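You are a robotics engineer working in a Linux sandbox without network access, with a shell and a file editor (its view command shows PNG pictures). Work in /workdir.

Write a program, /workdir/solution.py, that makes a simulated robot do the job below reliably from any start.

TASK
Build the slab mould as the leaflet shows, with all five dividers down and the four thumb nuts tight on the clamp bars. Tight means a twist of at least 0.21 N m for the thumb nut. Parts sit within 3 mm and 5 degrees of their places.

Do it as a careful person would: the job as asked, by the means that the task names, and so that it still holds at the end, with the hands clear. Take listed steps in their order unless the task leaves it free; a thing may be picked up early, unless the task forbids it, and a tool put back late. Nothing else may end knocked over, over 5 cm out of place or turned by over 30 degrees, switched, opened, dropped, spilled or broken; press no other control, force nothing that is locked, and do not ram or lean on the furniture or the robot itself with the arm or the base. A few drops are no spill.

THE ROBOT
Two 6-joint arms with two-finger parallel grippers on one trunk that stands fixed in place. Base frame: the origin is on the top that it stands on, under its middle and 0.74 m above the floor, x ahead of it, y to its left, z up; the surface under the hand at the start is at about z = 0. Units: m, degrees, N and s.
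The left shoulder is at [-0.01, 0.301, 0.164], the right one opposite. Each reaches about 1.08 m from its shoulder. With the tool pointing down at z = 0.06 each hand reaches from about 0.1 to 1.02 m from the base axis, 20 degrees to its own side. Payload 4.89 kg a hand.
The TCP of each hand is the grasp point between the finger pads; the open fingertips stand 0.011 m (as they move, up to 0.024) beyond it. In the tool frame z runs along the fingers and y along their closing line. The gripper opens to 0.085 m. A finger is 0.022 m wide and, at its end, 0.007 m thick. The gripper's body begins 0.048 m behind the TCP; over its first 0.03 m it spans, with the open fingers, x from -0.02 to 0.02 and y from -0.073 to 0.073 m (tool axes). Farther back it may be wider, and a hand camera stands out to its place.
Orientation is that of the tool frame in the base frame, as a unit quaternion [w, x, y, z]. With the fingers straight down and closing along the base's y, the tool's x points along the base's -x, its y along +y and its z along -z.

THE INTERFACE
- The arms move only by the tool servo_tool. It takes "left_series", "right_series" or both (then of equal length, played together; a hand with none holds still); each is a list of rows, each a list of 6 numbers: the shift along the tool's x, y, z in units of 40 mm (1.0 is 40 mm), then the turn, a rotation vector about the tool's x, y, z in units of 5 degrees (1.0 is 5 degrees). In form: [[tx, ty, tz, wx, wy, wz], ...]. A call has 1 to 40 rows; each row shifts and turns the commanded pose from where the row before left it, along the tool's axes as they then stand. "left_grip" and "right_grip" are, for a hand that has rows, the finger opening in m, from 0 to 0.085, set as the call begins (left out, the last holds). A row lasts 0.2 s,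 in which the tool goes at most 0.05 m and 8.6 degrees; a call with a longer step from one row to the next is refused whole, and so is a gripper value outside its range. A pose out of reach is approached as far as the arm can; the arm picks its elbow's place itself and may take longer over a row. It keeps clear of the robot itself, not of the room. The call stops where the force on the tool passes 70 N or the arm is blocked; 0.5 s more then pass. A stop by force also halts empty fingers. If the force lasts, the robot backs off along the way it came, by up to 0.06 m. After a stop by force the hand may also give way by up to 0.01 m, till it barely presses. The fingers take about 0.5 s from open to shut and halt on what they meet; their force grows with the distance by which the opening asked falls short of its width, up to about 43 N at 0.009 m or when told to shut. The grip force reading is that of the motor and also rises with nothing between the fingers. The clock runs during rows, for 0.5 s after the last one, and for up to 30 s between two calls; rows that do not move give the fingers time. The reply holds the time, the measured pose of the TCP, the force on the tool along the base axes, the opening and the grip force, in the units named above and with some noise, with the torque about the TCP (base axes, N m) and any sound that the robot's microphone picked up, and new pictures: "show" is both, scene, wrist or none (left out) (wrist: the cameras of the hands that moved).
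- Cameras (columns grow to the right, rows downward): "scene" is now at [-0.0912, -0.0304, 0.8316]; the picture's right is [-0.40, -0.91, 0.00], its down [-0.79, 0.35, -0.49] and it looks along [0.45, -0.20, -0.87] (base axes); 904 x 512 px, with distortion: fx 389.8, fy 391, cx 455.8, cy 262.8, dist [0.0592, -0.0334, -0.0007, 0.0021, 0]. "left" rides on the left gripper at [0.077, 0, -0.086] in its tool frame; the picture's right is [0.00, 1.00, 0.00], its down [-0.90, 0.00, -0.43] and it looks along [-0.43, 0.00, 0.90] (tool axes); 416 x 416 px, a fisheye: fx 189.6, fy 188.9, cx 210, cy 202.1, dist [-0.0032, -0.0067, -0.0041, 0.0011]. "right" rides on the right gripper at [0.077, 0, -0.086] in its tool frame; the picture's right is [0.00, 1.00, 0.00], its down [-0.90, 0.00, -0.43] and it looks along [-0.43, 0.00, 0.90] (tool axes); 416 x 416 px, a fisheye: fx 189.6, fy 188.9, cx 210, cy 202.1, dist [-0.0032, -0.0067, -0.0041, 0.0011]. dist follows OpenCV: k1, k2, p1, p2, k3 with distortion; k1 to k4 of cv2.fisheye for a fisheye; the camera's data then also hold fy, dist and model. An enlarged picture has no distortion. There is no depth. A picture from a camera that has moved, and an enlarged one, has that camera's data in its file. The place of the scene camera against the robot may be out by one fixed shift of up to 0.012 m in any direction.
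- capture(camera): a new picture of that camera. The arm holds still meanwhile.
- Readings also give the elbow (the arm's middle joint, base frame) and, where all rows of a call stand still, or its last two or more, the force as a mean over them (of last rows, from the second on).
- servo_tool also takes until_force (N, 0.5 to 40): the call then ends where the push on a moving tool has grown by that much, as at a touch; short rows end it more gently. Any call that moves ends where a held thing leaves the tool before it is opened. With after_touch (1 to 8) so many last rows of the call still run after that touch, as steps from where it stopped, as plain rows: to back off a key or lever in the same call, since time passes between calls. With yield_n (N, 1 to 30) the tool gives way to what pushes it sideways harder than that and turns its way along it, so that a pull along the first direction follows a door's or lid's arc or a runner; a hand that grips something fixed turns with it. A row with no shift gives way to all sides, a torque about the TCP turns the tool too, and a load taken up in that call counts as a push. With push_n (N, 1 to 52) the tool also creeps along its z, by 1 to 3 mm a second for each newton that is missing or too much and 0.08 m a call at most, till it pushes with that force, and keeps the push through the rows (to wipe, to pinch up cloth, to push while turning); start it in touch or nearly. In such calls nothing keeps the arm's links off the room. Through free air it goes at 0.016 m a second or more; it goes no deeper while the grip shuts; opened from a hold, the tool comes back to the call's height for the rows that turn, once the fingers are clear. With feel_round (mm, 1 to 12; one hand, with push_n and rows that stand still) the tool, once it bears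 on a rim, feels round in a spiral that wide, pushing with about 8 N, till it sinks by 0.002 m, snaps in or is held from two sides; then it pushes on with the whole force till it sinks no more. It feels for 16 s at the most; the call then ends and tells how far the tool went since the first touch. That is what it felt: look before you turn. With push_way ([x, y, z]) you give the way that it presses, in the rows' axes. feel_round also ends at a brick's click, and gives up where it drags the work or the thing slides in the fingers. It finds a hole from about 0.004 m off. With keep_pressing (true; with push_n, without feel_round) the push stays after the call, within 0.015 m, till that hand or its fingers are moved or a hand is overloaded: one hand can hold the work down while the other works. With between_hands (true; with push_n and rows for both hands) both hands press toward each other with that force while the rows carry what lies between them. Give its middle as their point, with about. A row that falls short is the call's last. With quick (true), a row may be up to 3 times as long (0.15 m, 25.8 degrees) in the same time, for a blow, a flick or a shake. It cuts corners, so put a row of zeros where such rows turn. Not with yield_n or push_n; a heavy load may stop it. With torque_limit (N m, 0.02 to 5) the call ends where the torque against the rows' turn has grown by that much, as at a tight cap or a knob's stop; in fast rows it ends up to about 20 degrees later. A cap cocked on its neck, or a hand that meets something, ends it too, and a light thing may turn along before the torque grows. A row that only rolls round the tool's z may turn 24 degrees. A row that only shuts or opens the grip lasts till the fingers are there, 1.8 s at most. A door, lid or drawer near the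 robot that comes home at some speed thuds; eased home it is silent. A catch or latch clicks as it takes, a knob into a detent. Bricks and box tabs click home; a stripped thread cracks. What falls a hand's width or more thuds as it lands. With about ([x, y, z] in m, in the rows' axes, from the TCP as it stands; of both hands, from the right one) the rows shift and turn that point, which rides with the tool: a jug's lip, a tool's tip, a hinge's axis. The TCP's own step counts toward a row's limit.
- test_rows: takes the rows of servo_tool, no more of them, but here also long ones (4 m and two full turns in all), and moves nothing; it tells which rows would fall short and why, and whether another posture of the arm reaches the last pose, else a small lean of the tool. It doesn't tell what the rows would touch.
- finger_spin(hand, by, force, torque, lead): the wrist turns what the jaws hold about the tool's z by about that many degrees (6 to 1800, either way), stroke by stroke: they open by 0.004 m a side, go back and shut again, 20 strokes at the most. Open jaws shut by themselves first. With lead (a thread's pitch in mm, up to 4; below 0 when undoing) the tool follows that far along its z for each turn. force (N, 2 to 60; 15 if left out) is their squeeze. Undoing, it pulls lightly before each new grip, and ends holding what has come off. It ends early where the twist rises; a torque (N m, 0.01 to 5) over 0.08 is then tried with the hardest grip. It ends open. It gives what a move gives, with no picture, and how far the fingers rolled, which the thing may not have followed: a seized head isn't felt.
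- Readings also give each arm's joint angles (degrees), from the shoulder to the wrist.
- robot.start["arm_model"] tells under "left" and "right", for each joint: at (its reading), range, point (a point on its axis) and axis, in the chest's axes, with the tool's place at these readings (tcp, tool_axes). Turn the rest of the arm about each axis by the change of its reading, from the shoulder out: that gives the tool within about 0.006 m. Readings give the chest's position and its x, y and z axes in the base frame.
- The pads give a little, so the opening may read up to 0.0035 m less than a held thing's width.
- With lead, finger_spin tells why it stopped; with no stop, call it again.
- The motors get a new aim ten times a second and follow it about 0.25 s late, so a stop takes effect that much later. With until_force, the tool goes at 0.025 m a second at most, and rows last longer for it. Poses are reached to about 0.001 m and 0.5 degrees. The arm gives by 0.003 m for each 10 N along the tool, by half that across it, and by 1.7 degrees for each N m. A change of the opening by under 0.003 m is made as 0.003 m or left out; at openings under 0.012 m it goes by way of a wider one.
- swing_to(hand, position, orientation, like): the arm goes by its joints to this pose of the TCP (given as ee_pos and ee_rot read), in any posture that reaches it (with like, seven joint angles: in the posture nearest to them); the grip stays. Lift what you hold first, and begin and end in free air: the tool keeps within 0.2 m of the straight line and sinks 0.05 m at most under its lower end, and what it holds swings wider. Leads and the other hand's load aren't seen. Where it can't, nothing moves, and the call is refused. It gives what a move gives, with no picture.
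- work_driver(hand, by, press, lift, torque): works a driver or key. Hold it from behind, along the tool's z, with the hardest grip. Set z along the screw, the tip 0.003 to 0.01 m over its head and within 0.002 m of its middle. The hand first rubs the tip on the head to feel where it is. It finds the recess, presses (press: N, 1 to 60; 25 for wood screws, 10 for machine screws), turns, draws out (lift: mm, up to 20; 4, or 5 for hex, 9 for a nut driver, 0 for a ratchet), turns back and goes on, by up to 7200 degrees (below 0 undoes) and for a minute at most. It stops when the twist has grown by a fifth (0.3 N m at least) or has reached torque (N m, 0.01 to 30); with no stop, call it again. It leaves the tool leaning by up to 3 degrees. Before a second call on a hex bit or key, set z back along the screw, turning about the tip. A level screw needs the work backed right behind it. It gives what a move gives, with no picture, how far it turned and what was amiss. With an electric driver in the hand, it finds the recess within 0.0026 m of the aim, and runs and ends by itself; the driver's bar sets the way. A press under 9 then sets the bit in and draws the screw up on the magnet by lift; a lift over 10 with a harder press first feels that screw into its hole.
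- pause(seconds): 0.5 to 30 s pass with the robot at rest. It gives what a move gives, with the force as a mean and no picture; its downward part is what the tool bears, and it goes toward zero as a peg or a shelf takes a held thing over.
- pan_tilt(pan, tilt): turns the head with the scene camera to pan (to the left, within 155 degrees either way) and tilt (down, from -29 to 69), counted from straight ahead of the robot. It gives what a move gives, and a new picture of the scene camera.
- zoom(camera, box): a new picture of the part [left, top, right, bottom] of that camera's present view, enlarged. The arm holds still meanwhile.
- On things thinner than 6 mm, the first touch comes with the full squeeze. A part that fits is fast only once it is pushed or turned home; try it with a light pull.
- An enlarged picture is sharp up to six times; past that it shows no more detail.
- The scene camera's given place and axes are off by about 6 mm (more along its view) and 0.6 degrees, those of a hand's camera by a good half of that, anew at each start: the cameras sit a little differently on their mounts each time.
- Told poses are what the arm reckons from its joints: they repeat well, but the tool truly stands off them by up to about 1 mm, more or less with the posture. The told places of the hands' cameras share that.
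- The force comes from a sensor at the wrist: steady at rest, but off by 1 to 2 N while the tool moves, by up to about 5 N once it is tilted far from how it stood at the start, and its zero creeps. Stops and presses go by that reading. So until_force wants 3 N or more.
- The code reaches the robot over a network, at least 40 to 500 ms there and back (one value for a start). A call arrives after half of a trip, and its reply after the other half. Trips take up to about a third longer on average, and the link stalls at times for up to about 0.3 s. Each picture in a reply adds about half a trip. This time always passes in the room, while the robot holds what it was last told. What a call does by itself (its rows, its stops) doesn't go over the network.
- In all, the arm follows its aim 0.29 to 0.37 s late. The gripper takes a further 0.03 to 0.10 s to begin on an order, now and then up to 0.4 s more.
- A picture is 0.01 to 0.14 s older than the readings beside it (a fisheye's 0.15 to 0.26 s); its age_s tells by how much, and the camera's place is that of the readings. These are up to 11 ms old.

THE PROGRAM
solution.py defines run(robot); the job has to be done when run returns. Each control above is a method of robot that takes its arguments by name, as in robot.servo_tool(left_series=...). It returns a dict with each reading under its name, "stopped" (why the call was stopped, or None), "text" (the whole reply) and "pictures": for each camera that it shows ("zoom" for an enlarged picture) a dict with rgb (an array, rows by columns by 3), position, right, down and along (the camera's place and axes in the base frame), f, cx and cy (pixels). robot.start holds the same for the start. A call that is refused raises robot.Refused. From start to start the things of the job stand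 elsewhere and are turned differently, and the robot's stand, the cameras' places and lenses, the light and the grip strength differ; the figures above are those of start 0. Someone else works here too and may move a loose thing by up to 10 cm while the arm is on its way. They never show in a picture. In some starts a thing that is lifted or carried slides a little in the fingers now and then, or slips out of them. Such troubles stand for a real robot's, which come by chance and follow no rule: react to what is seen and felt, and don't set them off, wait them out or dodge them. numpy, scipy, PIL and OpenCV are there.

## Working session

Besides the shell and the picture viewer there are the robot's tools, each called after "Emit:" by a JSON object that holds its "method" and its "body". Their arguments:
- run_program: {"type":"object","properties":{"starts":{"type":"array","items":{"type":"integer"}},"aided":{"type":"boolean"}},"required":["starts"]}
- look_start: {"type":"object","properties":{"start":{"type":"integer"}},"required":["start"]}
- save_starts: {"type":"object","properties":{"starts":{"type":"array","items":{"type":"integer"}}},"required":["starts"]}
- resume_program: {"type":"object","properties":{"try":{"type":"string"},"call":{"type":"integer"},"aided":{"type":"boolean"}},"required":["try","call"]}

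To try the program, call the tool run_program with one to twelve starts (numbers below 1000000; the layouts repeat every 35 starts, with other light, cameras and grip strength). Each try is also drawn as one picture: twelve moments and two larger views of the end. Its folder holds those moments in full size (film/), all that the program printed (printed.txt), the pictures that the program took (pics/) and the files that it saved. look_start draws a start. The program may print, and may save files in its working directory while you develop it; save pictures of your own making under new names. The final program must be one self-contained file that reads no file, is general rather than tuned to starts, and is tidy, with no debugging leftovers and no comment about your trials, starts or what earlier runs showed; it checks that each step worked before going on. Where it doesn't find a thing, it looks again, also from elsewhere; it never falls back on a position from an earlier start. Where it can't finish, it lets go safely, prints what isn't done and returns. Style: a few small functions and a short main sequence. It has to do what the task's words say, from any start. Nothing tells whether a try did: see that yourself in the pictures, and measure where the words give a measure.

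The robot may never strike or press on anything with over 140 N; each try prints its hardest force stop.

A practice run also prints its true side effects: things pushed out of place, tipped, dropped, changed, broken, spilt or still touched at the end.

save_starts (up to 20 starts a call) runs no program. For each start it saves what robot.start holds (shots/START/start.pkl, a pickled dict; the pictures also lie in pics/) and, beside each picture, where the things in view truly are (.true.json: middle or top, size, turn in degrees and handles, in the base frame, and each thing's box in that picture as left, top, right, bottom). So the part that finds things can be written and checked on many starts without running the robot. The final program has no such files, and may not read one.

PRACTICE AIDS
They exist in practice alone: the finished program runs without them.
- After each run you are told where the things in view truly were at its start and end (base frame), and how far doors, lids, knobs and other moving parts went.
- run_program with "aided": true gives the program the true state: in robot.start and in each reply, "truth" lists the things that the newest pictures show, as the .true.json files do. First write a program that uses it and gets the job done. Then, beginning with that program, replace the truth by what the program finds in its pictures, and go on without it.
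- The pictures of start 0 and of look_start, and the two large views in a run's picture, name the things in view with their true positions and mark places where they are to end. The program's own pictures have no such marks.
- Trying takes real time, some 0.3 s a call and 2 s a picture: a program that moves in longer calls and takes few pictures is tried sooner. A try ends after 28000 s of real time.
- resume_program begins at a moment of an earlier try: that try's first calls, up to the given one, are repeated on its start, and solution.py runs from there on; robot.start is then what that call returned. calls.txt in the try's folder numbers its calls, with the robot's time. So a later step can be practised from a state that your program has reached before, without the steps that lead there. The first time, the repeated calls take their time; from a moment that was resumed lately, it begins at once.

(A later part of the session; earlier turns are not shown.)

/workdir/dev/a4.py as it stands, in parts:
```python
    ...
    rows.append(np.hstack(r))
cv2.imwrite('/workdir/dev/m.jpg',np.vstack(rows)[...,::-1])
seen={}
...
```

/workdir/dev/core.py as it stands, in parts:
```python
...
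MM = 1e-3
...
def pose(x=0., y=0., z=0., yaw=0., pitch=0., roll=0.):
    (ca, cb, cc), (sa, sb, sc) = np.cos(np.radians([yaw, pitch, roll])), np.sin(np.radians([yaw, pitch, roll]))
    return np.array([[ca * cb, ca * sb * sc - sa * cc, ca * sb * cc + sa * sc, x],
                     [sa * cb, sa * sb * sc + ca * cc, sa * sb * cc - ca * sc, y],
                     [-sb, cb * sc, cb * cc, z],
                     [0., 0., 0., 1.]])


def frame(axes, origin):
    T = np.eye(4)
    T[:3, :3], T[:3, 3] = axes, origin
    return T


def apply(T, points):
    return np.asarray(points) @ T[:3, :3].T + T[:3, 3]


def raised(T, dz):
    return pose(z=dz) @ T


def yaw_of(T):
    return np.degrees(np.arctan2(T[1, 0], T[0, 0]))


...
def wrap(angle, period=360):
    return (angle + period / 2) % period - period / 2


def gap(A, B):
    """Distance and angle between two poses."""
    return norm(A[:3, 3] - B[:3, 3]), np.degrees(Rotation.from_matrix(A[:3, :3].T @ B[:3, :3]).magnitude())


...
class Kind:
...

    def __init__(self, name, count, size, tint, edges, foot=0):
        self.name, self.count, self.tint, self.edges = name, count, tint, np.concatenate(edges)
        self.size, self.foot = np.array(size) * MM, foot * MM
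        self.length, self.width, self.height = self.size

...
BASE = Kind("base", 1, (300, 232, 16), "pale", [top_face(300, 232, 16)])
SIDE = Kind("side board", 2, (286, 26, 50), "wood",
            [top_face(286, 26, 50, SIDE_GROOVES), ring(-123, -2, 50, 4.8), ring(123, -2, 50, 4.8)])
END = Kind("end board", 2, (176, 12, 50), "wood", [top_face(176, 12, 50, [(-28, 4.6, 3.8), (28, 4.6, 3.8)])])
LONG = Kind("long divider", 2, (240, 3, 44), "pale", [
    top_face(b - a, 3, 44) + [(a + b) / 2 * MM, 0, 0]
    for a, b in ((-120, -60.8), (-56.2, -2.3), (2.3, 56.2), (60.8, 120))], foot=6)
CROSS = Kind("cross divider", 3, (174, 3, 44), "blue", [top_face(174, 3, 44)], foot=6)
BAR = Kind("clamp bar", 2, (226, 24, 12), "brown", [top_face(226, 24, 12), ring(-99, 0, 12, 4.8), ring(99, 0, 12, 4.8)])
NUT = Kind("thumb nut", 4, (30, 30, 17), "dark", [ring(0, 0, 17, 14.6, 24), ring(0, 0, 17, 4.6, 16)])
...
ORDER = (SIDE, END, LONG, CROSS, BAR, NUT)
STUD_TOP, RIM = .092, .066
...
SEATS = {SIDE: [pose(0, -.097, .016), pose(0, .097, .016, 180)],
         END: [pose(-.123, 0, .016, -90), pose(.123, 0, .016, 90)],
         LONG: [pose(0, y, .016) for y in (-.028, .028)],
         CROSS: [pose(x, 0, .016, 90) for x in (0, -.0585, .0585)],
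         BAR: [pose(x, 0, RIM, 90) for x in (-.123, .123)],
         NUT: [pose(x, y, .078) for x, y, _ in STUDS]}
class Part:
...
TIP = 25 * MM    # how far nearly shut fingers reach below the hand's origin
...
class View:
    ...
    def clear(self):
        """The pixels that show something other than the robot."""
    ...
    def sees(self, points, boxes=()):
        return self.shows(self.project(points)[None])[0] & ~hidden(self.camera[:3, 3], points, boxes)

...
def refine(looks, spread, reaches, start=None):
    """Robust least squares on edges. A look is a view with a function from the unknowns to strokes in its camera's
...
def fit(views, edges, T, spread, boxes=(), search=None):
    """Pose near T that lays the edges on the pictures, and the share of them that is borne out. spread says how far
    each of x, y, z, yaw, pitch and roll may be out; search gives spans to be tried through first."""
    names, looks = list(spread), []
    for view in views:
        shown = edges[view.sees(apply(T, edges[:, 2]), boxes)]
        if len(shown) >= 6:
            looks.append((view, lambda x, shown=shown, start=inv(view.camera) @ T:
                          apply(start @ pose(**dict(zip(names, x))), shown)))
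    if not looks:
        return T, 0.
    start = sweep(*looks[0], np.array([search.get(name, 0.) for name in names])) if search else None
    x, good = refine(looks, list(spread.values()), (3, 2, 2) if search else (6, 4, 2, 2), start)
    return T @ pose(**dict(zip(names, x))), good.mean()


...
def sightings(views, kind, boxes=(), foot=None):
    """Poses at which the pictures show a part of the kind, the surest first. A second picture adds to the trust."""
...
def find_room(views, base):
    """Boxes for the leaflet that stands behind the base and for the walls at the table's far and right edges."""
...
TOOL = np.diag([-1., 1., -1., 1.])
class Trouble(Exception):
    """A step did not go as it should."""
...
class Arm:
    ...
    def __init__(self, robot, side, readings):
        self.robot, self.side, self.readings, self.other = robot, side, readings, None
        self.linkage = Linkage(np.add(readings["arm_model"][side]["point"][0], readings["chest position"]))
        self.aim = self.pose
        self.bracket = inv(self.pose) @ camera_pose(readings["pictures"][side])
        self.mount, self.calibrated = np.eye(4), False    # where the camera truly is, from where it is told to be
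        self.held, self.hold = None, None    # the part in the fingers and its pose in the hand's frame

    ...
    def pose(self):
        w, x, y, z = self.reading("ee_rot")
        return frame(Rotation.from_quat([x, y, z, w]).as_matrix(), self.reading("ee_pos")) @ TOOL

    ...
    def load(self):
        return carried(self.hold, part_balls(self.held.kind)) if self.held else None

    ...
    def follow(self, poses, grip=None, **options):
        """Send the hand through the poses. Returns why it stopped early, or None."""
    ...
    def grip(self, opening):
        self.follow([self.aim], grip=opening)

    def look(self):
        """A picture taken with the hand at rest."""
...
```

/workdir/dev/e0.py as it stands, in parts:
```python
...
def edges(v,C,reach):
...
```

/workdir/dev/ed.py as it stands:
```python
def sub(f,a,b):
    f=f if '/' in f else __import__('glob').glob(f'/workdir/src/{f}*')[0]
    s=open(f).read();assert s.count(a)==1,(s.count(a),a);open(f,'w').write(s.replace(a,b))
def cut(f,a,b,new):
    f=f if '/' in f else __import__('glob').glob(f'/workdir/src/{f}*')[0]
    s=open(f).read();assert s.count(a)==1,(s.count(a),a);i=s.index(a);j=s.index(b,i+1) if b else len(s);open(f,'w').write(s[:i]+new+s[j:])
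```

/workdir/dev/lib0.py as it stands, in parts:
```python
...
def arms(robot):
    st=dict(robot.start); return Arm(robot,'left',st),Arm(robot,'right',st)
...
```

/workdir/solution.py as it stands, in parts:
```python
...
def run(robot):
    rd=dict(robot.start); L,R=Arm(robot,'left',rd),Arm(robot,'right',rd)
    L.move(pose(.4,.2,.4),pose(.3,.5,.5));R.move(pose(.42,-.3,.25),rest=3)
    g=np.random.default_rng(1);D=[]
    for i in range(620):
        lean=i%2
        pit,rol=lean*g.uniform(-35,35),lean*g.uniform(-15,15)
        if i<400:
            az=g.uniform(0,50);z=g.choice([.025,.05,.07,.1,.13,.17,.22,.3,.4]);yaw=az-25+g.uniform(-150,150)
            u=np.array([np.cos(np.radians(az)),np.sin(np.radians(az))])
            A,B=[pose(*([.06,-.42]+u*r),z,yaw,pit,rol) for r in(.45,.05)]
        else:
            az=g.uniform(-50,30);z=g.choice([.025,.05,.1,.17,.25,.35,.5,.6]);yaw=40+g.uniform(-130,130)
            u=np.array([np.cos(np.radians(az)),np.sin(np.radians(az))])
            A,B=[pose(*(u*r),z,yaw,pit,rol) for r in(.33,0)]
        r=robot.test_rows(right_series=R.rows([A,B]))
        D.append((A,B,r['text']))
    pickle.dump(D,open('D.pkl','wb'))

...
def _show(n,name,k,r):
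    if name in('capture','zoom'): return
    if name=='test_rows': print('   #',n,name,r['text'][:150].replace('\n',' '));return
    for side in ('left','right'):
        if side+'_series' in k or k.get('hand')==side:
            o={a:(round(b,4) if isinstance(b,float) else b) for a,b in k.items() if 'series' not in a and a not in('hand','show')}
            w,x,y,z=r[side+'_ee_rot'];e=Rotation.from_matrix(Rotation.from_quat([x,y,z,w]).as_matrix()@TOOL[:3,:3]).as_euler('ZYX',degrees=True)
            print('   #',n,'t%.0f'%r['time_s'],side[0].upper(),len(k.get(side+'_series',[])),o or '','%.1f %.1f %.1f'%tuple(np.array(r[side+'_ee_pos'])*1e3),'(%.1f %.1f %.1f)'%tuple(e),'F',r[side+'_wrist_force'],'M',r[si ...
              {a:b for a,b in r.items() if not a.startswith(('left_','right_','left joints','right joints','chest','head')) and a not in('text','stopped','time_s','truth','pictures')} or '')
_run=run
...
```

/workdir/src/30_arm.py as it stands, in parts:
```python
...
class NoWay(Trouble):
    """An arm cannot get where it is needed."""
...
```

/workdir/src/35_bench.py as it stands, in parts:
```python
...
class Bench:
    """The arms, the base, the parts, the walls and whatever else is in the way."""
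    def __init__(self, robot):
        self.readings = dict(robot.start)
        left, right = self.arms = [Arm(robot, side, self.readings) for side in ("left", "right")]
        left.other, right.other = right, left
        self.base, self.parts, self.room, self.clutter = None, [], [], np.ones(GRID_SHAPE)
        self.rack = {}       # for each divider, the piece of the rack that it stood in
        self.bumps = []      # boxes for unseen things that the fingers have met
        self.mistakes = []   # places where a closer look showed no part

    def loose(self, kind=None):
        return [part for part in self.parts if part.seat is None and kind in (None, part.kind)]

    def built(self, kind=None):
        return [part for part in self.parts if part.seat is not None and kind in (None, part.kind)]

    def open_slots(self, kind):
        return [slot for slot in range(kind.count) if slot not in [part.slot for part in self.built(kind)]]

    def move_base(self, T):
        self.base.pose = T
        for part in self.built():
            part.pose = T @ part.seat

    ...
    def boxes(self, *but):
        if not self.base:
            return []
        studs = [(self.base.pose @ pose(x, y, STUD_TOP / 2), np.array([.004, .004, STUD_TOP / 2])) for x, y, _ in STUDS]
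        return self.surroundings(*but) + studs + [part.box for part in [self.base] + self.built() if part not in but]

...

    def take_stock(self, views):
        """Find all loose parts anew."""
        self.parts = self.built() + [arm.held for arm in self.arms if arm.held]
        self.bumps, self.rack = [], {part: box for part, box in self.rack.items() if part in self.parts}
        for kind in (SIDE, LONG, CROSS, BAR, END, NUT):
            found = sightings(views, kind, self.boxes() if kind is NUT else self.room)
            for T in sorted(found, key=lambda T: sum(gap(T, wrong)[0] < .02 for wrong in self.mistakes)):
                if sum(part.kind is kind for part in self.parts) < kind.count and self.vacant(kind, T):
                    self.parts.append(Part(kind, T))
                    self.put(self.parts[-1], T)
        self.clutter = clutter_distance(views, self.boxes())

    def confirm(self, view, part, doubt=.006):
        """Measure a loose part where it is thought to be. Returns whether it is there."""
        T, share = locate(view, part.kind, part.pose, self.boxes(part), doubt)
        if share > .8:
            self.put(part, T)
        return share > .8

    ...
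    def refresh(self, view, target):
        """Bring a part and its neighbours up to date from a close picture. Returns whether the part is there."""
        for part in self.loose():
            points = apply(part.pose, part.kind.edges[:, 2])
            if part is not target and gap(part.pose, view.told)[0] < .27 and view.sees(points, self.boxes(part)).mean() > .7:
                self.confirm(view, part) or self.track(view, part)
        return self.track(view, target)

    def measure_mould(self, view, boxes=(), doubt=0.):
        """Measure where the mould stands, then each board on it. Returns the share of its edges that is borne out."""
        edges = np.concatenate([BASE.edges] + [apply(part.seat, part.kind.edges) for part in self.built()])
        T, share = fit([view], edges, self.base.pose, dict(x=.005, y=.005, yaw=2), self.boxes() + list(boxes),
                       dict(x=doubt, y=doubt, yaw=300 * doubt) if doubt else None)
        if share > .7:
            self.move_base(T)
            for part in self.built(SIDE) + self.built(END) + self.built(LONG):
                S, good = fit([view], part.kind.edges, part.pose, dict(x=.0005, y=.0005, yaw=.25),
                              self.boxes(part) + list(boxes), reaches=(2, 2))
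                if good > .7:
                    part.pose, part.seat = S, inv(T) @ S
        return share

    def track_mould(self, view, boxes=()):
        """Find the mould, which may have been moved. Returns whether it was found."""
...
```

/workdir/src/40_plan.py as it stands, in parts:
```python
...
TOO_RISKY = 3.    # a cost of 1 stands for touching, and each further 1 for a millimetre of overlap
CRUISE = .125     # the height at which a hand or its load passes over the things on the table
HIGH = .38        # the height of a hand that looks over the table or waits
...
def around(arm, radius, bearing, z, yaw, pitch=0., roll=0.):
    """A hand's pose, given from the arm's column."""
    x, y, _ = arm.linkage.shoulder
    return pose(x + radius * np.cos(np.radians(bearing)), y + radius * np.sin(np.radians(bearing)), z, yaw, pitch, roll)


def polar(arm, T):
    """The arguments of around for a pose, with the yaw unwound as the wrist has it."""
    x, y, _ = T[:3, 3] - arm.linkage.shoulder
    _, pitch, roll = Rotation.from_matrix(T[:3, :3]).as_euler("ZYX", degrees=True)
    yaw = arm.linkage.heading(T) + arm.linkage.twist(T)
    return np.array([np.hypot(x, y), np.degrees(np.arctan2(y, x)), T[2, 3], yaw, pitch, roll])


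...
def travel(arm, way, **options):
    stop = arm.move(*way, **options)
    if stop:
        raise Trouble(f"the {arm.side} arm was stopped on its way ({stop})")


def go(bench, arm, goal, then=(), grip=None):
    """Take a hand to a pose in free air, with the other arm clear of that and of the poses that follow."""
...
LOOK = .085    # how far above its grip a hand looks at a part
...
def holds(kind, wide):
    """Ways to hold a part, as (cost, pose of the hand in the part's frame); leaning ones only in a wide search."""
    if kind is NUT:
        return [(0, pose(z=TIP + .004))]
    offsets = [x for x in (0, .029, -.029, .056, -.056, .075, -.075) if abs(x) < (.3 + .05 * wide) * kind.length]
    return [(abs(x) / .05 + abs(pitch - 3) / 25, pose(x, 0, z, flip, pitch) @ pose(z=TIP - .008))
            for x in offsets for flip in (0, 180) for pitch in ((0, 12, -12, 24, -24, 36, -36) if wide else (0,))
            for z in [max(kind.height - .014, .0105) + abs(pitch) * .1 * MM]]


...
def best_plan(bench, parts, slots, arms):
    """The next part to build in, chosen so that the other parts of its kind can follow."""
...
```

```bash
cd /workdir && sed -i 's/abs(pitch) \* .1 \* MM/abs(pitch) * .15 * MM/' src/40_plan.py && cat > src/45_look.py <<'E'
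# ---------------------------------------------------------------- looking round

def peek(bench, arm, goals):
    """A picture from the first of the poses that the hand can get to, as a list of one or none."""
    for goal in goals:
        try:
            go(bench, arm, goal, grip=None if arm.held else .085)
            return [arm.look()]
        except NoWay:
            continue
    return []


def find_base_and_room(bench, views):
    if not bench.base:
        bench.base = next((Part(BASE, T) for T in sightings(views, BASE)), None)
    if bench.base and len(bench.room) < 4:
        bench.room = find_room(views, bench.base.pose)


def look_round(bench):
    """Pictures from high over the whole table, each round from slightly different places."""
    left, right = bench.arms
    shift, views = .15 * (next(bench.rounds) * .38 % 1), []
    for arm in bench.arms:
        views += peek(bench, arm, [pose(*arm.aim[:2, 3], HIGH)])
    for x, y in ((.32, 0), (.46, .15), (.32, .28), (.44, .42)):
        views += peek(bench, left, [pose(x + more, y - shift / 2, HIGH) for more in (0, .08)])
    find_base_and_room(bench, views)
    for x, y in ((.34, -.12), (.46, -.27), (.36, -.42), (.46, -.57), (.36, -.72), (.46, -.82)):
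        if y + shift > (bench.base.pose[1, 3] if bench.base else 0) - .42:
            views += peek(bench, right, [pose(x + more, y + shift, HIGH) for more in (0, .08, -.08)])
            find_base_and_room(bench, views)
    if not bench.base:
        raise Trouble("the base is not to be seen")
    return views


def calibrate(bench, arm):
    """Find how a hand's camera sits on its mount, from pictures of the base taken with the hand turned."""
    radius, bearing, *_ = polar(arm, bench.base.pose)
    views = []
    for twist, z, aside in ((-80, .2, .04), (0, .16, -.04), (80, .22, .02)):
        yaw = bearing + twist - 10 * arm.linkage.sign
        views += peek(bench, arm, [around(arm, np.clip(radius, .32 + more, .8 - more), bearing + swing, z + more, yaw)
                                   @ pose(.04, aside) for swing in (0, 20, -20) for more in (0, .06, .12)])
    if len(views) < 2 or not bench.track_mould(views[-1]):
        raise Trouble("the base is not where it was")
    mount, base = arm.mount, bench.base.pose
    looks = [(view, lambda x, camera=view.camera, edges=BASE.edges[view.sees(apply(base, BASE.edges[:, 2]), bench.boxes())]:
              apply(inv(camera @ pose(*x[:6])) @ base @ pose(x[6], x[7], 0, x[8]), edges)) for view in views]
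    x, good = refine(looks, [.004] * 3 + [.4] * 3 + [.005, .005, 2], (12, 8, 5, 3, 2, 2))
    if good.mean() < .85:
        raise Trouble("the pictures of the base do not agree")
    arm.mount = mount @ pose(*x[:6])
    bench.move_base(base @ pose(x[6], x[7], 0, x[8]))


E
cat > src/50_job.py <<'E'
# ---------------------------------------------------------------- taking and leaving parts

def inspect(bench, grip):
    """Look closely at a part from above its grip, and from higher up if it is not there."""
    arm, part, hand = grip.arm, grip.part, grip.part.pose @ grip.hand
    go(bench, arm, raised(hand, LOOK), then=[hand], grip=.06)
    if not (bench.refresh(arm.look(), part)
            or any(bench.refresh(view, part) for view in peek(bench, arm, [raised(hand, .22), raised(hand, .15)]))):
        bench.parts.remove(part)
        bench.mistakes.append(part.pose)
        raise Trouble(f"a {part.kind.name} is not where it was seen")


def take(bench, grip):
    """Grip a part from above and lift it clear."""
    arm, part, hand = grip.arm, grip.part, grip.part.pose @ grip.hand
    if gap(arm.aim, raised(hand, LOOK))[0] > .01 or gap(arm.aim, hand)[1] > 5:
        go(bench, arm, raised(hand, LOOK), then=[hand])
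    travel(arm, [raised(hand, .04)], grip=grip.opening, rest=1)
    arm.move(hand, until_force=6, rest=2)
    view = arm.look()
    if (view.hand - hand)[2, 3] > .003:
        bench.bumps += [(view.hand @ pose(0, s * (grip.opening / 2 + .004), -TIP - .005), np.full(3, .005)) for s in (-1, 1)]
        raise Trouble(f"the fingers met something beside a {part.kind.name}")
    if not bench.confirm(view, part, .003) or gap(part.pose @ grip.hand, hand)[0] > .005:
        raise Trouble(f"a {part.kind.name} has moved")
    arm.grip(0)
    if not -.004 < arm.opening - part.kind.width < .002:
        arm.grip(grip.opening)
        raise Trouble(f"the fingers did not close on a {part.kind.name}")
    x, _, z = (inv(view.hand) @ part.pose)[:3, 3]
    arm.held, arm.hold = part, frame(grip.hold[:3, :3], (x, 0, z))
    arm.look()
    travel(arm, [raised(arm.aim, .045)])


def let_go(arm, opening):
    """Open the fingers and rise clear."""
    arm.grip(opening)
    arm.held = None
    travel(arm, [raised(arm.aim, .045)])


# ---------------------------------------------------------------- building parts in

def measure_hold(arm, view):
    """Measure how the part lies in the fingers."""
    kind = arm.held.kind
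    spread = dict(x=.003, y=.0005, z=.001, yaw=.01 if kind is NUT else .3, pitch=.3)
    T, share = fit([view], kind.edges, view.hand @ arm.hold, spread, search=dict(x=.008))
    if share < .6:
        raise Trouble(f"the {kind.name} is not in the fingers as it was")
    arm.held.pose, arm.hold = T, inv(view.hand) @ T


def target(bench, kind, seat):
    """A seat's pose, shifted as the boards that are to guide the part's ends are shifted."""
    T, guides = bench.base.pose @ seat, bench.built({END: SIDE, LONG: END, CROSS: SIDE}.get(kind, BASE))
    if not guides:
        return T
    ends = []
    for end in (seat @ pose(-kind.length / 2), seat @ pose(kind.length / 2)):
        guide = min(guides, key=lambda part: gap(part.seat, end)[0])
        ends.append((inv(T) @ guide.pose @ inv(SEATS[guide.kind][guide.slot]) @ end)[:2, 3])
    return T @ pose(*np.mean(ends, 0), yaw=np.degrees((ends[1] - ends[0])[1] / kind.length))


def nudge(arm, hand, goal):
    """The step, out of those that the motors can make, that brings the held part's ends nearest to their goal."""
    head = pose(*hand[:3, 3], arm.readings["head pan, tilt"][0])
    need = inv(head) @ goal @ inv(hand @ arm.hold) @ head
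    steps = np.r_[need[:3, 3] / MM, 2 * Rotation.from_matrix(need[:3, :3]).as_euler("ZYX", degrees=True)]
    ends = [(s * arm.held.kind.length / 2, 0, 0) for s in (-1, 1)]
    near = [np.zeros(6)] + [np.round(steps) + (x, y, 0, yaw, 0, 0) for x, y, yaw in itertools.product((-1, 0, 1), repeat=3)]
    moves = [head @ pose(*step[:3] * MM, *step[3:] / 2) @ inv(head) for step in near]
    misses = [norm((apply(move @ hand @ arm.hold, ends) - apply(goal, ends)) * [1, 1, .2], axis=1).max() for move in moves]
    return None if misses[0] < min(misses) + .15 * MM and abs(steps[4:]).max() < 1 else moves[np.argmin(misses[1:]) + 1]


def line_up(bench, arm, seat, height, tries=4):
    """Bring the held part's underside to a height right over its seat."""
    for _ in range(tries):
        view = arm.look()
        measure_hold(arm, view)
        if not bench.track_mould(view, [arm.held.box]):
            raise Trouble("the mould is not where it was")
        move = nudge(arm, view.hand, raised(target(bench, arm.held.kind, seat), height - seat[2, 3]))
        if move is None:
            return
        travel(arm, [move @ arm.aim], rest=2)


def lower_in(bench, arm, seat):
    """Lower the held part into its grooves or over its studs."""
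    kind = arm.held.kind
    entry = STUD_TOP if kind in (SIDE, BAR) else RIM
    for x, y, yaw in [(0, 0, 0), (0, 1, 0), (0, -1, 0), (1, 0, 0), (-1, 0, 0), (0, 0, .5), (0, 0, -.5)]:
        line_up(bench, arm, seat, entry + .005)
        top = arm.aim @ pose(x * MM, y * MM, 0, yaw)
        above = (arm.pose @ arm.hold)[2, 3]
        arm.move(top, rest=2)
        for z in (entry - .001, entry - .005, entry - .009, seat[2, 3] + .004, seat[2, 3] - .003):
            stop = arm.move(raised(top, z - above), until_force=5, rest=2)
            arm.look()
            if stop:
                break
        if (arm.pose @ arm.hold - seat)[2, 3] < .002:
            return
        travel(arm, [top], rest=2)
    raise Trouble(f"a {kind.name} does not go down")


def screw_on(bench, arm, seat):
    """Set the held nut on its stud and spin it tight."""
    line_up(bench, arm, seat, STUD_TOP + .005)
    arm.move(raised(arm.aim, -.014), until_force=4)
    arm.follow([arm.aim] * 3, push_n=8, feel_round=3)
    for _ in range(9):
        arm.readings.update(arm.robot.finger_spin(hand=arm.side, by=1800, lead=1.25, torque=.3))
        arm.aim = arm.pose
        if arm.readings["stopped"]:
            break


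def build_in(bench, plan):
    """Take a part to its seat and see that it sits there."""
    arm, part = plan.grip.arm, plan.grip.part
    seat = SEATS[part.kind][plan.slot] @ pose(yaw=plan.turn)
    hand = bench.base.pose @ seat @ inv(arm.hold)
    go(bench, arm, raised(hand, CRUISE - seat[2, 3]), then=[hand])
    (screw_on if part.kind is NUT else lower_in)(bench, arm, seat)
    let_go(arm, plan.opening)
    part.slot, part.seat, part.pose = plan.slot, seat, bench.base.pose @ seat
    travel(arm, [raised(arm.aim, .04)], grip=.06, rest=2)
    bench.track_mould(arm.look())


def add_part(bench, kind):
    """Build in the next part of a kind."""
    if not bench.loose(kind):
        bench.take_stock(look_round(bench))
    plan = best_plan(bench, bench.loose(kind), bench.open_slots(kind), bench.arms)
    inspect(bench, plan.grip)
    plan = best_plan(bench, [plan.grip.part], [plan.slot], [plan.grip.arm])
    if plan.cost > 2 * TOO_RISKY:
        raise NoWay(f"no grip on a {kind.name}")
    take(bench, plan.grip)
    build_in(bench, plan)


def get_ready(bench):
    views = look_round(bench)
    for arm in bench.arms[::-1]:
        calibrate(bench, arm)
    bench.room = find_room(views, bench.base.pose)
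    bench.take_stock(views)


def run(robot):
    bench = Bench(robot)
    get_ready(bench)
    for kind in ORDER:
        while bench.open_slots(kind):
            add_part(bench, kind)
E
python3 - <<'E'
import sys;sys.path.insert(0,'/workdir/dev')
from ed import *
sub('35','''showed no part
''','''showed no part
        self.rounds = itertools.count()
''')
E
cat > dev/hook.py <<'E'


# ======== dev wrapper
import sys as _sys, pickle as _pk, time as _time, traceback as _tb, os as _os
_G=globals()
_CFG=eval(open('/workdir/dev/cfg.txt').read())
class _Rec:
    def __init__(s,robot):
        s._r=robot; s.start=robot.start; s.Refused=robot.Refused; s.n=_CFG.get('call',0); s.last=robot.start
        s._f=open('rec.pkl','wb'); s._dump(('start',{'call':s.n},robot.start))
    def _dump(s,e):
        r=e[2]
        if isinstance(r,dict) and r.get('pictures'):
            r=dict(r); r['pictures']={k:dict(p,rgb=cv2.imencode('.png',p['rgb'],[cv2.IMWRITE_PNG_COMPRESSION,1])[1]) for k,p in r['pictures'].items()}
        _pk.dump((e[0],e[1],r),s._f); s._f.flush()
    def __getattr__(s,name):
        if name.startswith('__'): raise AttributeError(name)
        def call(**k):
            s.n+=1
            if name in('capture','zoom') and _B: _save('v%d'%s.n)
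            try: r=getattr(s._r,name)(**k)
            except s._r.Refused as e:
                s._dump((name,k,str(e))); print('   #',s.n,name,'REFUSED',e); raise
            s._dump((name,k,r)); _show(s.n,name,k,r); s.last=r
            return r
        return call
def _e6(T): return '[%.1f %.1f %.1f | %.1f %.1f %.1f]'%(*T[:3,3]*1e3,*Rotation.from_matrix(T[:3,:3]).as_euler('ZYX',degrees=True))
def _show(n,name,k,r):
    x={a:b for a,b in r.items() if not a.startswith(('left_','right_','left joints','right joints','chest','head','stops so far')) and a not in('text','stopped','time_s','truth','pictures')}
    if name in('capture','zoom','test_rows','pan_tilt'): print('   #',n,name,x or ''); return
    for side in ('left','right'):
        if side+'_series' in k or k.get('hand')==side:
            o=' '.join('%s=%s'%(a.replace(side+'_',''),round(b,4) if isinstance(b,float) else b) for a,b in k.items() if 'series' not in a and a not in('hand','show'))
            w,a,b,c=r[side+'_ee_rot'];T=frame(Rotation.from_quat([a,b,c,w]).as_matrix(),r[side+'_ee_pos'])@TOOL
            print('   #',n,'t%.0f'%r['time_s'],side[0].upper(),len(k.get(side+'_series',[])),o,_e6(T),'F',*r.get(side+'_mean force',r[side+'_wrist_force']),'M',*r[side+'_moment'],'w%.1f'%(r[side+'_gripper_width']*1e3),('STOP '+r['stopped'].split('): ')[-1].split(';')[0][:70]) if r['stopped'] else '',('EXTRA '+str(x)) if x else '')
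_B=[];_CK=[None]
class _P(_pk.Pickler):
    def persistent_id(s,o):
        if isinstance(o,_Rec): return 'robot'
        if isinstance(o,Kind): return [k for k,v in _G.items() if v is o][0]
        if isinstance(o,type) and _G.get(o.__name__) is o: return o.__name__
        if isinstance(o,np.ndarray) and o.size>1e5 and not (s.full and o.shape==GRID_SHAPE): return 'big'
def _save(tag):
    import io
    f=io.BytesIO();p=_P(f);p.full=tag[0]=='c';p.dump(_B[0])
    if _CK[0] is None:_CK[0]=open('ck.pkl','wb')
    _pk.dump((tag,__import__('zlib').compress(f.getvalue(),1)),_CK[0]);_CK[0].flush()
def _load(run,tag,robot=None):
    import io,glob,zlib
    f=open(glob.glob(f'/workdir/runs/{run}*/ck.pkl')[0],'rb')
    while True:
        t,d=_pk.load(f)
        if t==tag: break
    u=_pk.Unpickler(io.BytesIO(zlib.decompress(d)));u.persistent_load=lambda n:robot if n=='robot' else np.ones(GRID_SHAPE) if n=='big' else _G[n]
    return u.load()
def _fmt(a):
    if isinstance(a,Kind): return a.name
    if isinstance(a,Part): return a.kind.name+_e6(a.pose)
    if isinstance(a,Arm): return a.side
    if isinstance(a,Plan): return 'plan %.1f slot%d turn%d %s'%(a.cost,a.slot,a.turn,_fmt(a.grip))
    if isinstance(a,Grip): return 'grip %.1f %s %s hand%s o%.0f'%(a.cost,a.arm.side,_fmt(a.part),_e6(a.hand),a.opening*1e3)
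    if isinstance(a,np.ndarray) and a.shape==(4,4): return _e6(a)
    if isinstance(a,(float,np.floating)): return '%.3f'%a
    if isinstance(a,(int,str,bool,np.bool_)): return str(a)
    return ''
def _trace(owner,name,before=None,after=None):
    if not (name in owner if isinstance(owner,dict) else hasattr(owner,name)): return
    f=owner[name] if isinstance(owner,dict) else getattr(owner,name)
    def g(*a,**k):
        if before: before(*a)
        r=f(*a,**k)
        if after: after(r,*a)
        return r
    owner.__setitem__(name,g) if isinstance(owner,dict) else setattr(owner,name,g)
def _say(name): return lambda *a:print('>',name,*[s for s in map(_fmt,a) if s])
class _Done(BaseException): pass
def _step(b,kind):
    n=b.arms[0].robot.n;print('=====',kind.name,'call',n,'t',b.readings['time_s'],'cpu %.0f'%_time.process_time());_save('c%d'%n)
    if _CFG.get('stop')==kind.name: raise _Done
def _stock(r,b,*a):
    print('  room',*[_e6(T) for T,_ in b.room]);print('  base',_e6(b.base.pose),'clutter',(b.clutter==0).sum())
    for k in ORDER: print('  stock',k.name,*[_e6(p.pose) for p in b.loose(k)])
def _install():
    for n in 'inspect take build_in calibrate look_round set_down slide make_room move_aside recover pass_over'.split(): _trace(_G,n,_say(n))
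    _trace(_G,'add_part',_step);_trace(Bench,'take_stock',None,_stock)
    _trace(_G,'calibrate',None,lambda r,b,a:print('  mount',_e6(a.mount),_e6(b.base.pose)))
    _trace(_G,'fit',None,lambda r,*a:_G.__setitem__('_share',r[1]))
    _trace(_G,'locate',None,lambda r,*a:_G.__setitem__('_share',r[1]))
    _trace(_G,'measure_hold',None,lambda r,a,*v:print('      hold',_e6(a.hold),'%.2f'%_share))
    _trace(_G,'nudge',lambda a,h,g:print('      err',_e6(inv(g)@h@a.hold)))
    _trace(Bench,'confirm',None,lambda r,b,v,p,*a:print('      confirm',_fmt(p),'%.2f'%_share))
    _trace(Bench,'measure_mould',None,lambda r,b,*a:print('      mould %.2f'%r,_e6(b.base.pose),*['%s%d(%.1f %.1f %.1f)'%(p.kind.name[0],p.slot,*(inv(SEATS[p.kind][p.slot])@p.seat)[:2,3]*1e3,wrap(yaw_of(inv(SEATS[p.kind][p.slot])@p.seat),180)) for p in b.built() if p.kind in(SIDE,END,LONG)]))
    _trace(Trouble,'__init__',lambda s,*a:print('!! TROUBLE',*a))
    exec(_CFG.get('code',''),_G)
_run=run
def run(robot):
    out=_sys.stdout; _sys.stdout=open('o.txt','w',buffering=1)
    np.set_printoptions(precision=2,suppress=True,linewidth=200)
    R=_Rec(robot);_install();init=Bench.__init__
    def make(b,robot):
        if 'call' in _CFG:
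            b.__dict__.update(_load(_CFG['run'],'c%d'%_CFG['call'],R).__dict__);_G['get_ready']=lambda b:None
        else: init(b,robot)
        _B.append(b)
    Bench.__init__=make
    try: _run(R)
    except _Done: pass
    except Exception: print(_tb.format_exc()); print(_tb.format_exc()[-300:],file=out)
    print('END t',R.last['time_s'],'cpu %.0f'%_time.process_time())
    _sys.stdout=out
E
cat > b.sh <<'E'
#!/bin/sh
# usage: b.sh "dict(stop='thumb nut',run='017',call=12)"
cd /workdir; echo "${1:-dict()}" > dev/cfg.txt; cat src/*.py dev/hook.py > solution.py; cp solution.py dev/core.py; python3 -c "import solution" && rm -rf __pycache__
E
chmod +x b.sh; ./b.sh "dict(stop='thumb nut')"
```

```text
(no output)
```

Emit:
{"method": "run_program", "body": {"starts": [7]}}

```text
start 7: the program ran to its end; ended at 84 s after 65 calls; force stops 0; side effects: none; picture: runs/017_start7/film.png
truly, at the start (base frame, m): slab mould base middle [0.315, -0.152, 0.046], turned -93.0 degrees; side board middle [0.355, 0.05, 0.025], turned 0.0 degrees; end board middle [0.364, 0.189, 0.025], turned -2.0 degrees; clamp bar middle [0.33, -0.544, 0.006], turned -5.0 degrees; side board middle [0.304, 0.131, 0.025], turned -179.0 degrees; end board middle [0.269, 0.257, 0.025], turned -178.0 degrees; clamp bar middle [0.3, -0.648, 0.006], turned -1.0 degrees; long divider middle [0.368, -0.352, 0.028], turned -2.0 degrees; long divider middle [0.367, -0.384, 0.028], turned -2.0 degrees; cross divider middle [0.366, -0.417, 0.028], turned -2.0 degrees; cross divider middle [0.365, -0.45, 0.028], turned -2.0 degrees; cross divider middle [0.364, -0.483, 0.028], turned -2.0 degrees; thumb nut middle [0.552, 0.245, 0.009], turned 135.0 degrees; thumb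 nut middle [0.543, 0.183, 0.009], turned -65.0 degrees; thumb nut middle [0.535, -0.387, 0.009], turned 80.0 degrees; thumb nut middle [0.493, -0.47, 0.009], turned -22.0 degrees
truly, at the end (base frame, m): slab mould base middle [0.315, -0.152, 0.046], turned -93.0 degrees; side board middle [0.355, 0.05, 0.025], turned 0.0 degrees; end board middle [0.364, 0.189, 0.025], turned -2.0 degrees; clamp bar middle [0.33, -0.544, 0.006], turned -5.0 degrees; side board middle [0.304, 0.131, 0.025], turned -179.0 degrees; end board middle [0.269, 0.257, 0.025], turned -178.0 degrees; clamp bar middle [0.3, -0.648, 0.006], turned -1.0 degrees; long divider middle [0.368, -0.352, 0.028], turned -2.0 degrees; long divider middle [0.367, -0.384, 0.028], turned -2.0 degrees; cross divider middle [0.366, -0.417, 0.028], turned -2.0 degrees; cross divider middle [0.365, -0.45, 0.028], turned -2.0 degrees; cross divider middle [0.364, -0.483, 0.028], turned -2.0 degrees; thumb nut middle [0.552, 0.245, 0.009], turned 135.0 degrees; thumb nut middle [0.543, 0.183, 0.009], turned -65.0 degrees; thumb nut middle [0.535, -0.387, 0.009], turned 80.0 degrees; thumb nut middle [0.493, -0.47, 0.009], turned -22.0 degrees
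^^^^^^^^^^^^^^^^^^^^^^^^^^^^^^^^^^^^^^^^^
  File "solution.py", line 876, in site_costs
    openings = np.array([width + .014] + [width + .007] * (width > .01))
                                         ~~~~~~~~~~~~~~~^~~~~~~~~~~~~~~
TypeError: can't multiply sequence by non-int of type 'numpy.bool'
```

```bash
cd /workdir && python3 - <<'E'
import sys;sys.path.insert(0,'/workdir/dev')
from ed import *
sub('40','np.array([width + .014] + [width + .007] * (width > .01))','width + np.array([.014, .007] if width > .01 else [.014])')
E
grep -v capture runs/017*/o.txt | cut -c1-200 | head -40; ./b.sh "dict(stop='thumb nut',run='017',call=65)"
```

```text
> look_round
   # 1 t2 L 4 grip=0.085 [558.0 -58.7 379.9 | 0.0 -0.1 0.0] F -0.63 0.44 0.01 M -0.05 0.01 0.01 w85.2  
   # 3 t3 L 1  [558.0 -58.7 379.9 | 0.0 -0.1 0.0] F 0.01 0.1 -0.51 M -0.01 0.01 0.01 w85.2  
   # 5 t5 L 1  [558.0 -58.7 379.9 | 0.0 0.0 0.0] F -0.03 0.1 -0.5 M -0.01 0.03 0.01 w85.2  
   # 7 t6 L 1  [558.0 -58.7 379.9 | 0.0 0.0 0.0] F -0.04 0.09 -0.49 M 0.01 0.01 0.01 w85.2  
   # 8 t8 R 3 grip=0.085 [505.7 -557.9 379.6 | 0.0 -0.1 0.0] F -0.3 0.69 0.49 M -0.04 0.0 -0.01 w85.2  
   # 10 t10 L 8 grip=0.085 [320.1 -0.3 379.8 | 0.0 -0.1 0.0] F -0.42 0.32 -0.51 M 0.06 0.05 0.0 w85.2  
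   # 12 t13 L 7 grip=0.085 [459.9 149.4 379.6 | 0.0 -0.1 0.0] F 0.08 0.65 -0.22 M 0.05 -0.05 0.0 w85.2  
   # 14 t16 L 7 grip=0.085 [320.0 279.8 380.0 | 0.0 -0.1 0.0] F -0.7 0.49 -0.62 M 0.03 0.08 0.0 w85.2  
   # 16 t18 L 7 grip=0.085 [440.3 419.7 379.8 | 0.0 -0.1 0.0] F -0.05 0.2 -0.1 M 0.08 -0.01 0.01 w85.2  
   # 18 t25 R 14 grip=0.085 [339.6 -120.0 380.0 | 0.0 -0.1 0.0] F -0.21 0.73 -0.09 M 0.06 0.07 -0.01 w85.2  
   # 20 t28 R 7 grip=0.085 [459.9 -270.0 379.6 | 0.0 -0.1 0.0] F 0.04 -0.16 0.08 M -0.06 -0.05 0.02 w85.2  
   # 22 t30 R 7 grip=0.085 [359.6 -420.1 380.2 | 0.0 -0.1 0.0] F -0.02 -0.06 -0.04 M -0.09 0.07 -0.02 w85.2  
   # 24 t33 R 7 grip=0.085 [459.7 -570.5 380.1 | 0.0 -0.1 0.0] F 0.51 -0.05 0.16 M -0.06 0.08 0.01 w85.2  
   # 26 t35 R 1  [459.7 -570.3 380.1 | 0.0 -0.1 0.0] F 0.29 0.67 0.0 M -0.12 0.1 0.01 w85.2  
> calibrate right
   # 28 t38 R 13 grip=0.085 [370.6 -155.5 199.6 | -43.8 -0.2 -0.2] F 0.08 0.8 -0.25 M -0.01 0.04 -0.01 w85.2  
   # 30 t40 R 1  [370.7 -155.5 199.7 | -43.8 -0.2 -0.2] F 0.42 -0.13 -0.08 M 0.06 0.08 -0.01 w85.2  
   # 32 t41 R 1  [370.7 -155.5 199.7 | -43.8 -0.2 -0.2] F 0.41 -0.14 -0.1 M 0.07 0.1 0.0 w85.2  
   # 34 t43 R 1  [370.7 -155.5 199.7 | -43.8 -0.2 -0.2] F 0.4 -0.15 -0.1 M 0.04 0.07 -0.02 w85.2  
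   # 35 t46 R 12 grip=0.085 [370.3 -165.4 159.4 | 35.9 0.0 0.0] F 0.39 0.22 0.45 M -0.07 0.04 0.01 w85.2  
   # 37 t50 R 12 grip=0.085 [278.6 -129.5 219.8 | 116.1 -0.3 0.0] F -0.02 -0.01 0.01 M 0.05 0.12 -0.02 w85.2  
   # 39 t51 R 1  [278.7 -129.5 219.8 | 116.1 -0.3 0.0] F 0.31 -0.04 -0.09 M 0.01 0.07 -0.01 w85.2  
   # 41 t53 R 1  [278.7 -129.5 219.8 | 116.1 -0.3 0.0] F 0.35 -0.01 -0.11 M 0.01 0.05 -0.01 w85.2  
   # 43 t54 R 1  [278.7 -129.5 219.8 | 116.1 -0.3 0.0] F 0.38 0.0 -0.09 M 0.02 0.03 -0.02 w85.2  
      mould 1.00 [318.2 -151.1 0.0 | 87.0 0.0 0.0]
  mount [2.9 1.7 -1.5 | -0.4 0.2 0.2] [315.4 -152.4 0.0 | 87.5 0.0 0.0]
> calibrate left
   # 44 t58 R 16  [474.0 -345.0 380.8 | -10.1 0.0 0.2] F 0.2 0.6 -0.1 M -0.07 0.03 -0.02 w85.2  
   # 45 t64 L 21 grip=0.085 [314.1 -209.4 199.7 | -136.0 0.3 -0.0] F -0.36 -0.75 0.33 M -0.04 0.0 0.02 w85.2  
   # 47 t65 L 1  [314.3 -209.2 199.7 | -136.0 0.3 -0.0] F 0.06 0.1 0.3 M 0.01 0.02 0.02 w85.2  
   # 49 t66 L 1  [314.3 -209.2 199.7 | -136.0 0.3 -0.0] F 0.03 0.06 0.34 M -0.02 0.01 0.01 w85.2  
   # 51 t68 L 1  [314.3 -209.2 199.7 | -136.0 0.3 -0.0] F 0.02 0.08 0.29 M 0.01 0.03 0.02 w85.2  
   # 52 t71 L 12 grip=0.085 [302.0 -206.6 160.3 | -56.2 -0.1 -0.1] F 0.05 -0.54 0.46 M 0.08 0.0 0.0 w85.2  
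   # 54 t73 L 1  [302.0 -206.6 160.4 | -56.2 -0.1 -0.1] F -0.06 -0.41 0.42 M 0.07 0.01 0.0 w85.2  
   # 56 t74 L 1  [302.0 -206.6 160.4 | -56.2 -0.1 -0.1] F -0.05 -0.41 0.4 M 0.1 0.03 0.0 w85.2  
   # 58 t75 L 1  [302.0 -206.6 160.4 | -56.2 -0.1 -0.1] F -0.02 -0.37 0.34 M 0.11 0.01 0.01 w85.2  
   # 59 t79 L 13 grip=0.085 [341.9 -117.8 219.3 | 24.4 0.2 -0.1] F 0.0 -0.27 -0.01 M 0.09 0.06 0.02 w85.2  
   # 61 t80 L 1  [341.9 -117.8 219.2 | 24.2 0.2 -0.1] F 0.08 -0.43 -0.09 M 0.02 0.03 0.02 w85.2  
   # 63 t82 L 1  [341.9 -117.8 219.2 | 24.2 0.2 -0.1] F 0.11 -0.44 -0.09 M 0.01 0.05 0.02 w85.2  
```

Emit:
{"method": "resume_program", "body": {"try": "017_start7", "call": 65}}

```text
start 7: the program ran to its end; ended at 422 s after 371 calls; force stops 0; side effects: slab side1 is still touched; picture: runs/018_start7/film.png
truly, at the start (base frame, m): slab mould base middle [0.315, -0.152, 0.046], turned -93.0 degrees; side board middle [0.355, 0.05, 0.025], turned 0.0 degrees; end board middle [0.364, 0.189, 0.025], turned -2.0 degrees; clamp bar middle [0.33, -0.544, 0.006], turned -5.0 degrees; side board middle [0.304, 0.131, 0.025], turned -179.0 degrees; end board middle [0.269, 0.257, 0.025], turned -178.0 degrees; clamp bar middle [0.3, -0.648, 0.006], turned -1.0 degrees; long divider middle [0.368, -0.352, 0.028], turned -2.0 degrees; long divider middle [0.367, -0.384, 0.028], turned -2.0 degrees; cross divider middle [0.366, -0.417, 0.028], turned -2.0 degrees; cross divider middle [0.365, -0.45, 0.028], turned -2.0 degrees; cross divider middle [0.364, -0.483, 0.028], turned -2.0 degrees; thumb nut middle [0.552, 0.245, 0.009], turned 135.0 degrees; thumb nut middle [0.543, 0.183, 0.009], turned -65.0 degrees; thumb nut middle [0.535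, -0.387, 0.009], turned 80.0 degrees; thumb nut middle [0.493, -0.47, 0.009], turned -22.0 degrees
truly, at the end (base frame, m): slab mould base middle [0.295, -0.08, 0.046], turned -73.0 degrees; side board middle [0.202, -0.108, 0.041], turned -73.0 degrees; end board middle [0.364, 0.189, 0.025], turned -2.0 degrees; clamp bar middle [0.33, -0.544, 0.006], turned -5.0 degrees; side board middle [0.386, -0.053, 0.114], turned 107.0 degrees; end board middle [0.269, 0.257, 0.025], turned -178.0 degrees; clamp bar middle [0.3, -0.648, 0.006], turned -1.0 degrees; long divider middle [0.368, -0.352, 0.028], turned -2.0 degrees; long divider middle [0.367, -0.384, 0.028], turned -2.0 degrees; cross divider middle [0.366, -0.417, 0.028], turned -2.0 degrees; cross divider middle [0.365, -0.45, 0.028], turned -2.0 degrees; cross divider middle [0.364, -0.483, 0.028], turned -2.0 degrees; thumb nut middle [0.552, 0.245, 0.009], turned 135.0 degrees; thumb nut middle [0.543, 0.183, 0.009], turned -65.0 degrees; thumb nut middle [0.535, -0.387, 0.009], turned 80.0 degrees; thumb nut middle [0.493, -0.47, 0.009], turned -22.0 degrees
1129, in build_in
    (screw_on if part.kind is NUT else lower_in)(bench, arm, seat)
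    ~~~~~~~~~~~~~~~~~~~~~~~~~~~~~~~~~~~~~~~~~~~~^^^^^^^^^^^^^^^^^^
  File "solution.py", line 1108, in lower_in
    raise Trouble(f"a {kind.name} does not go down")
<run_path>.Trouble: a side board does not go down
```

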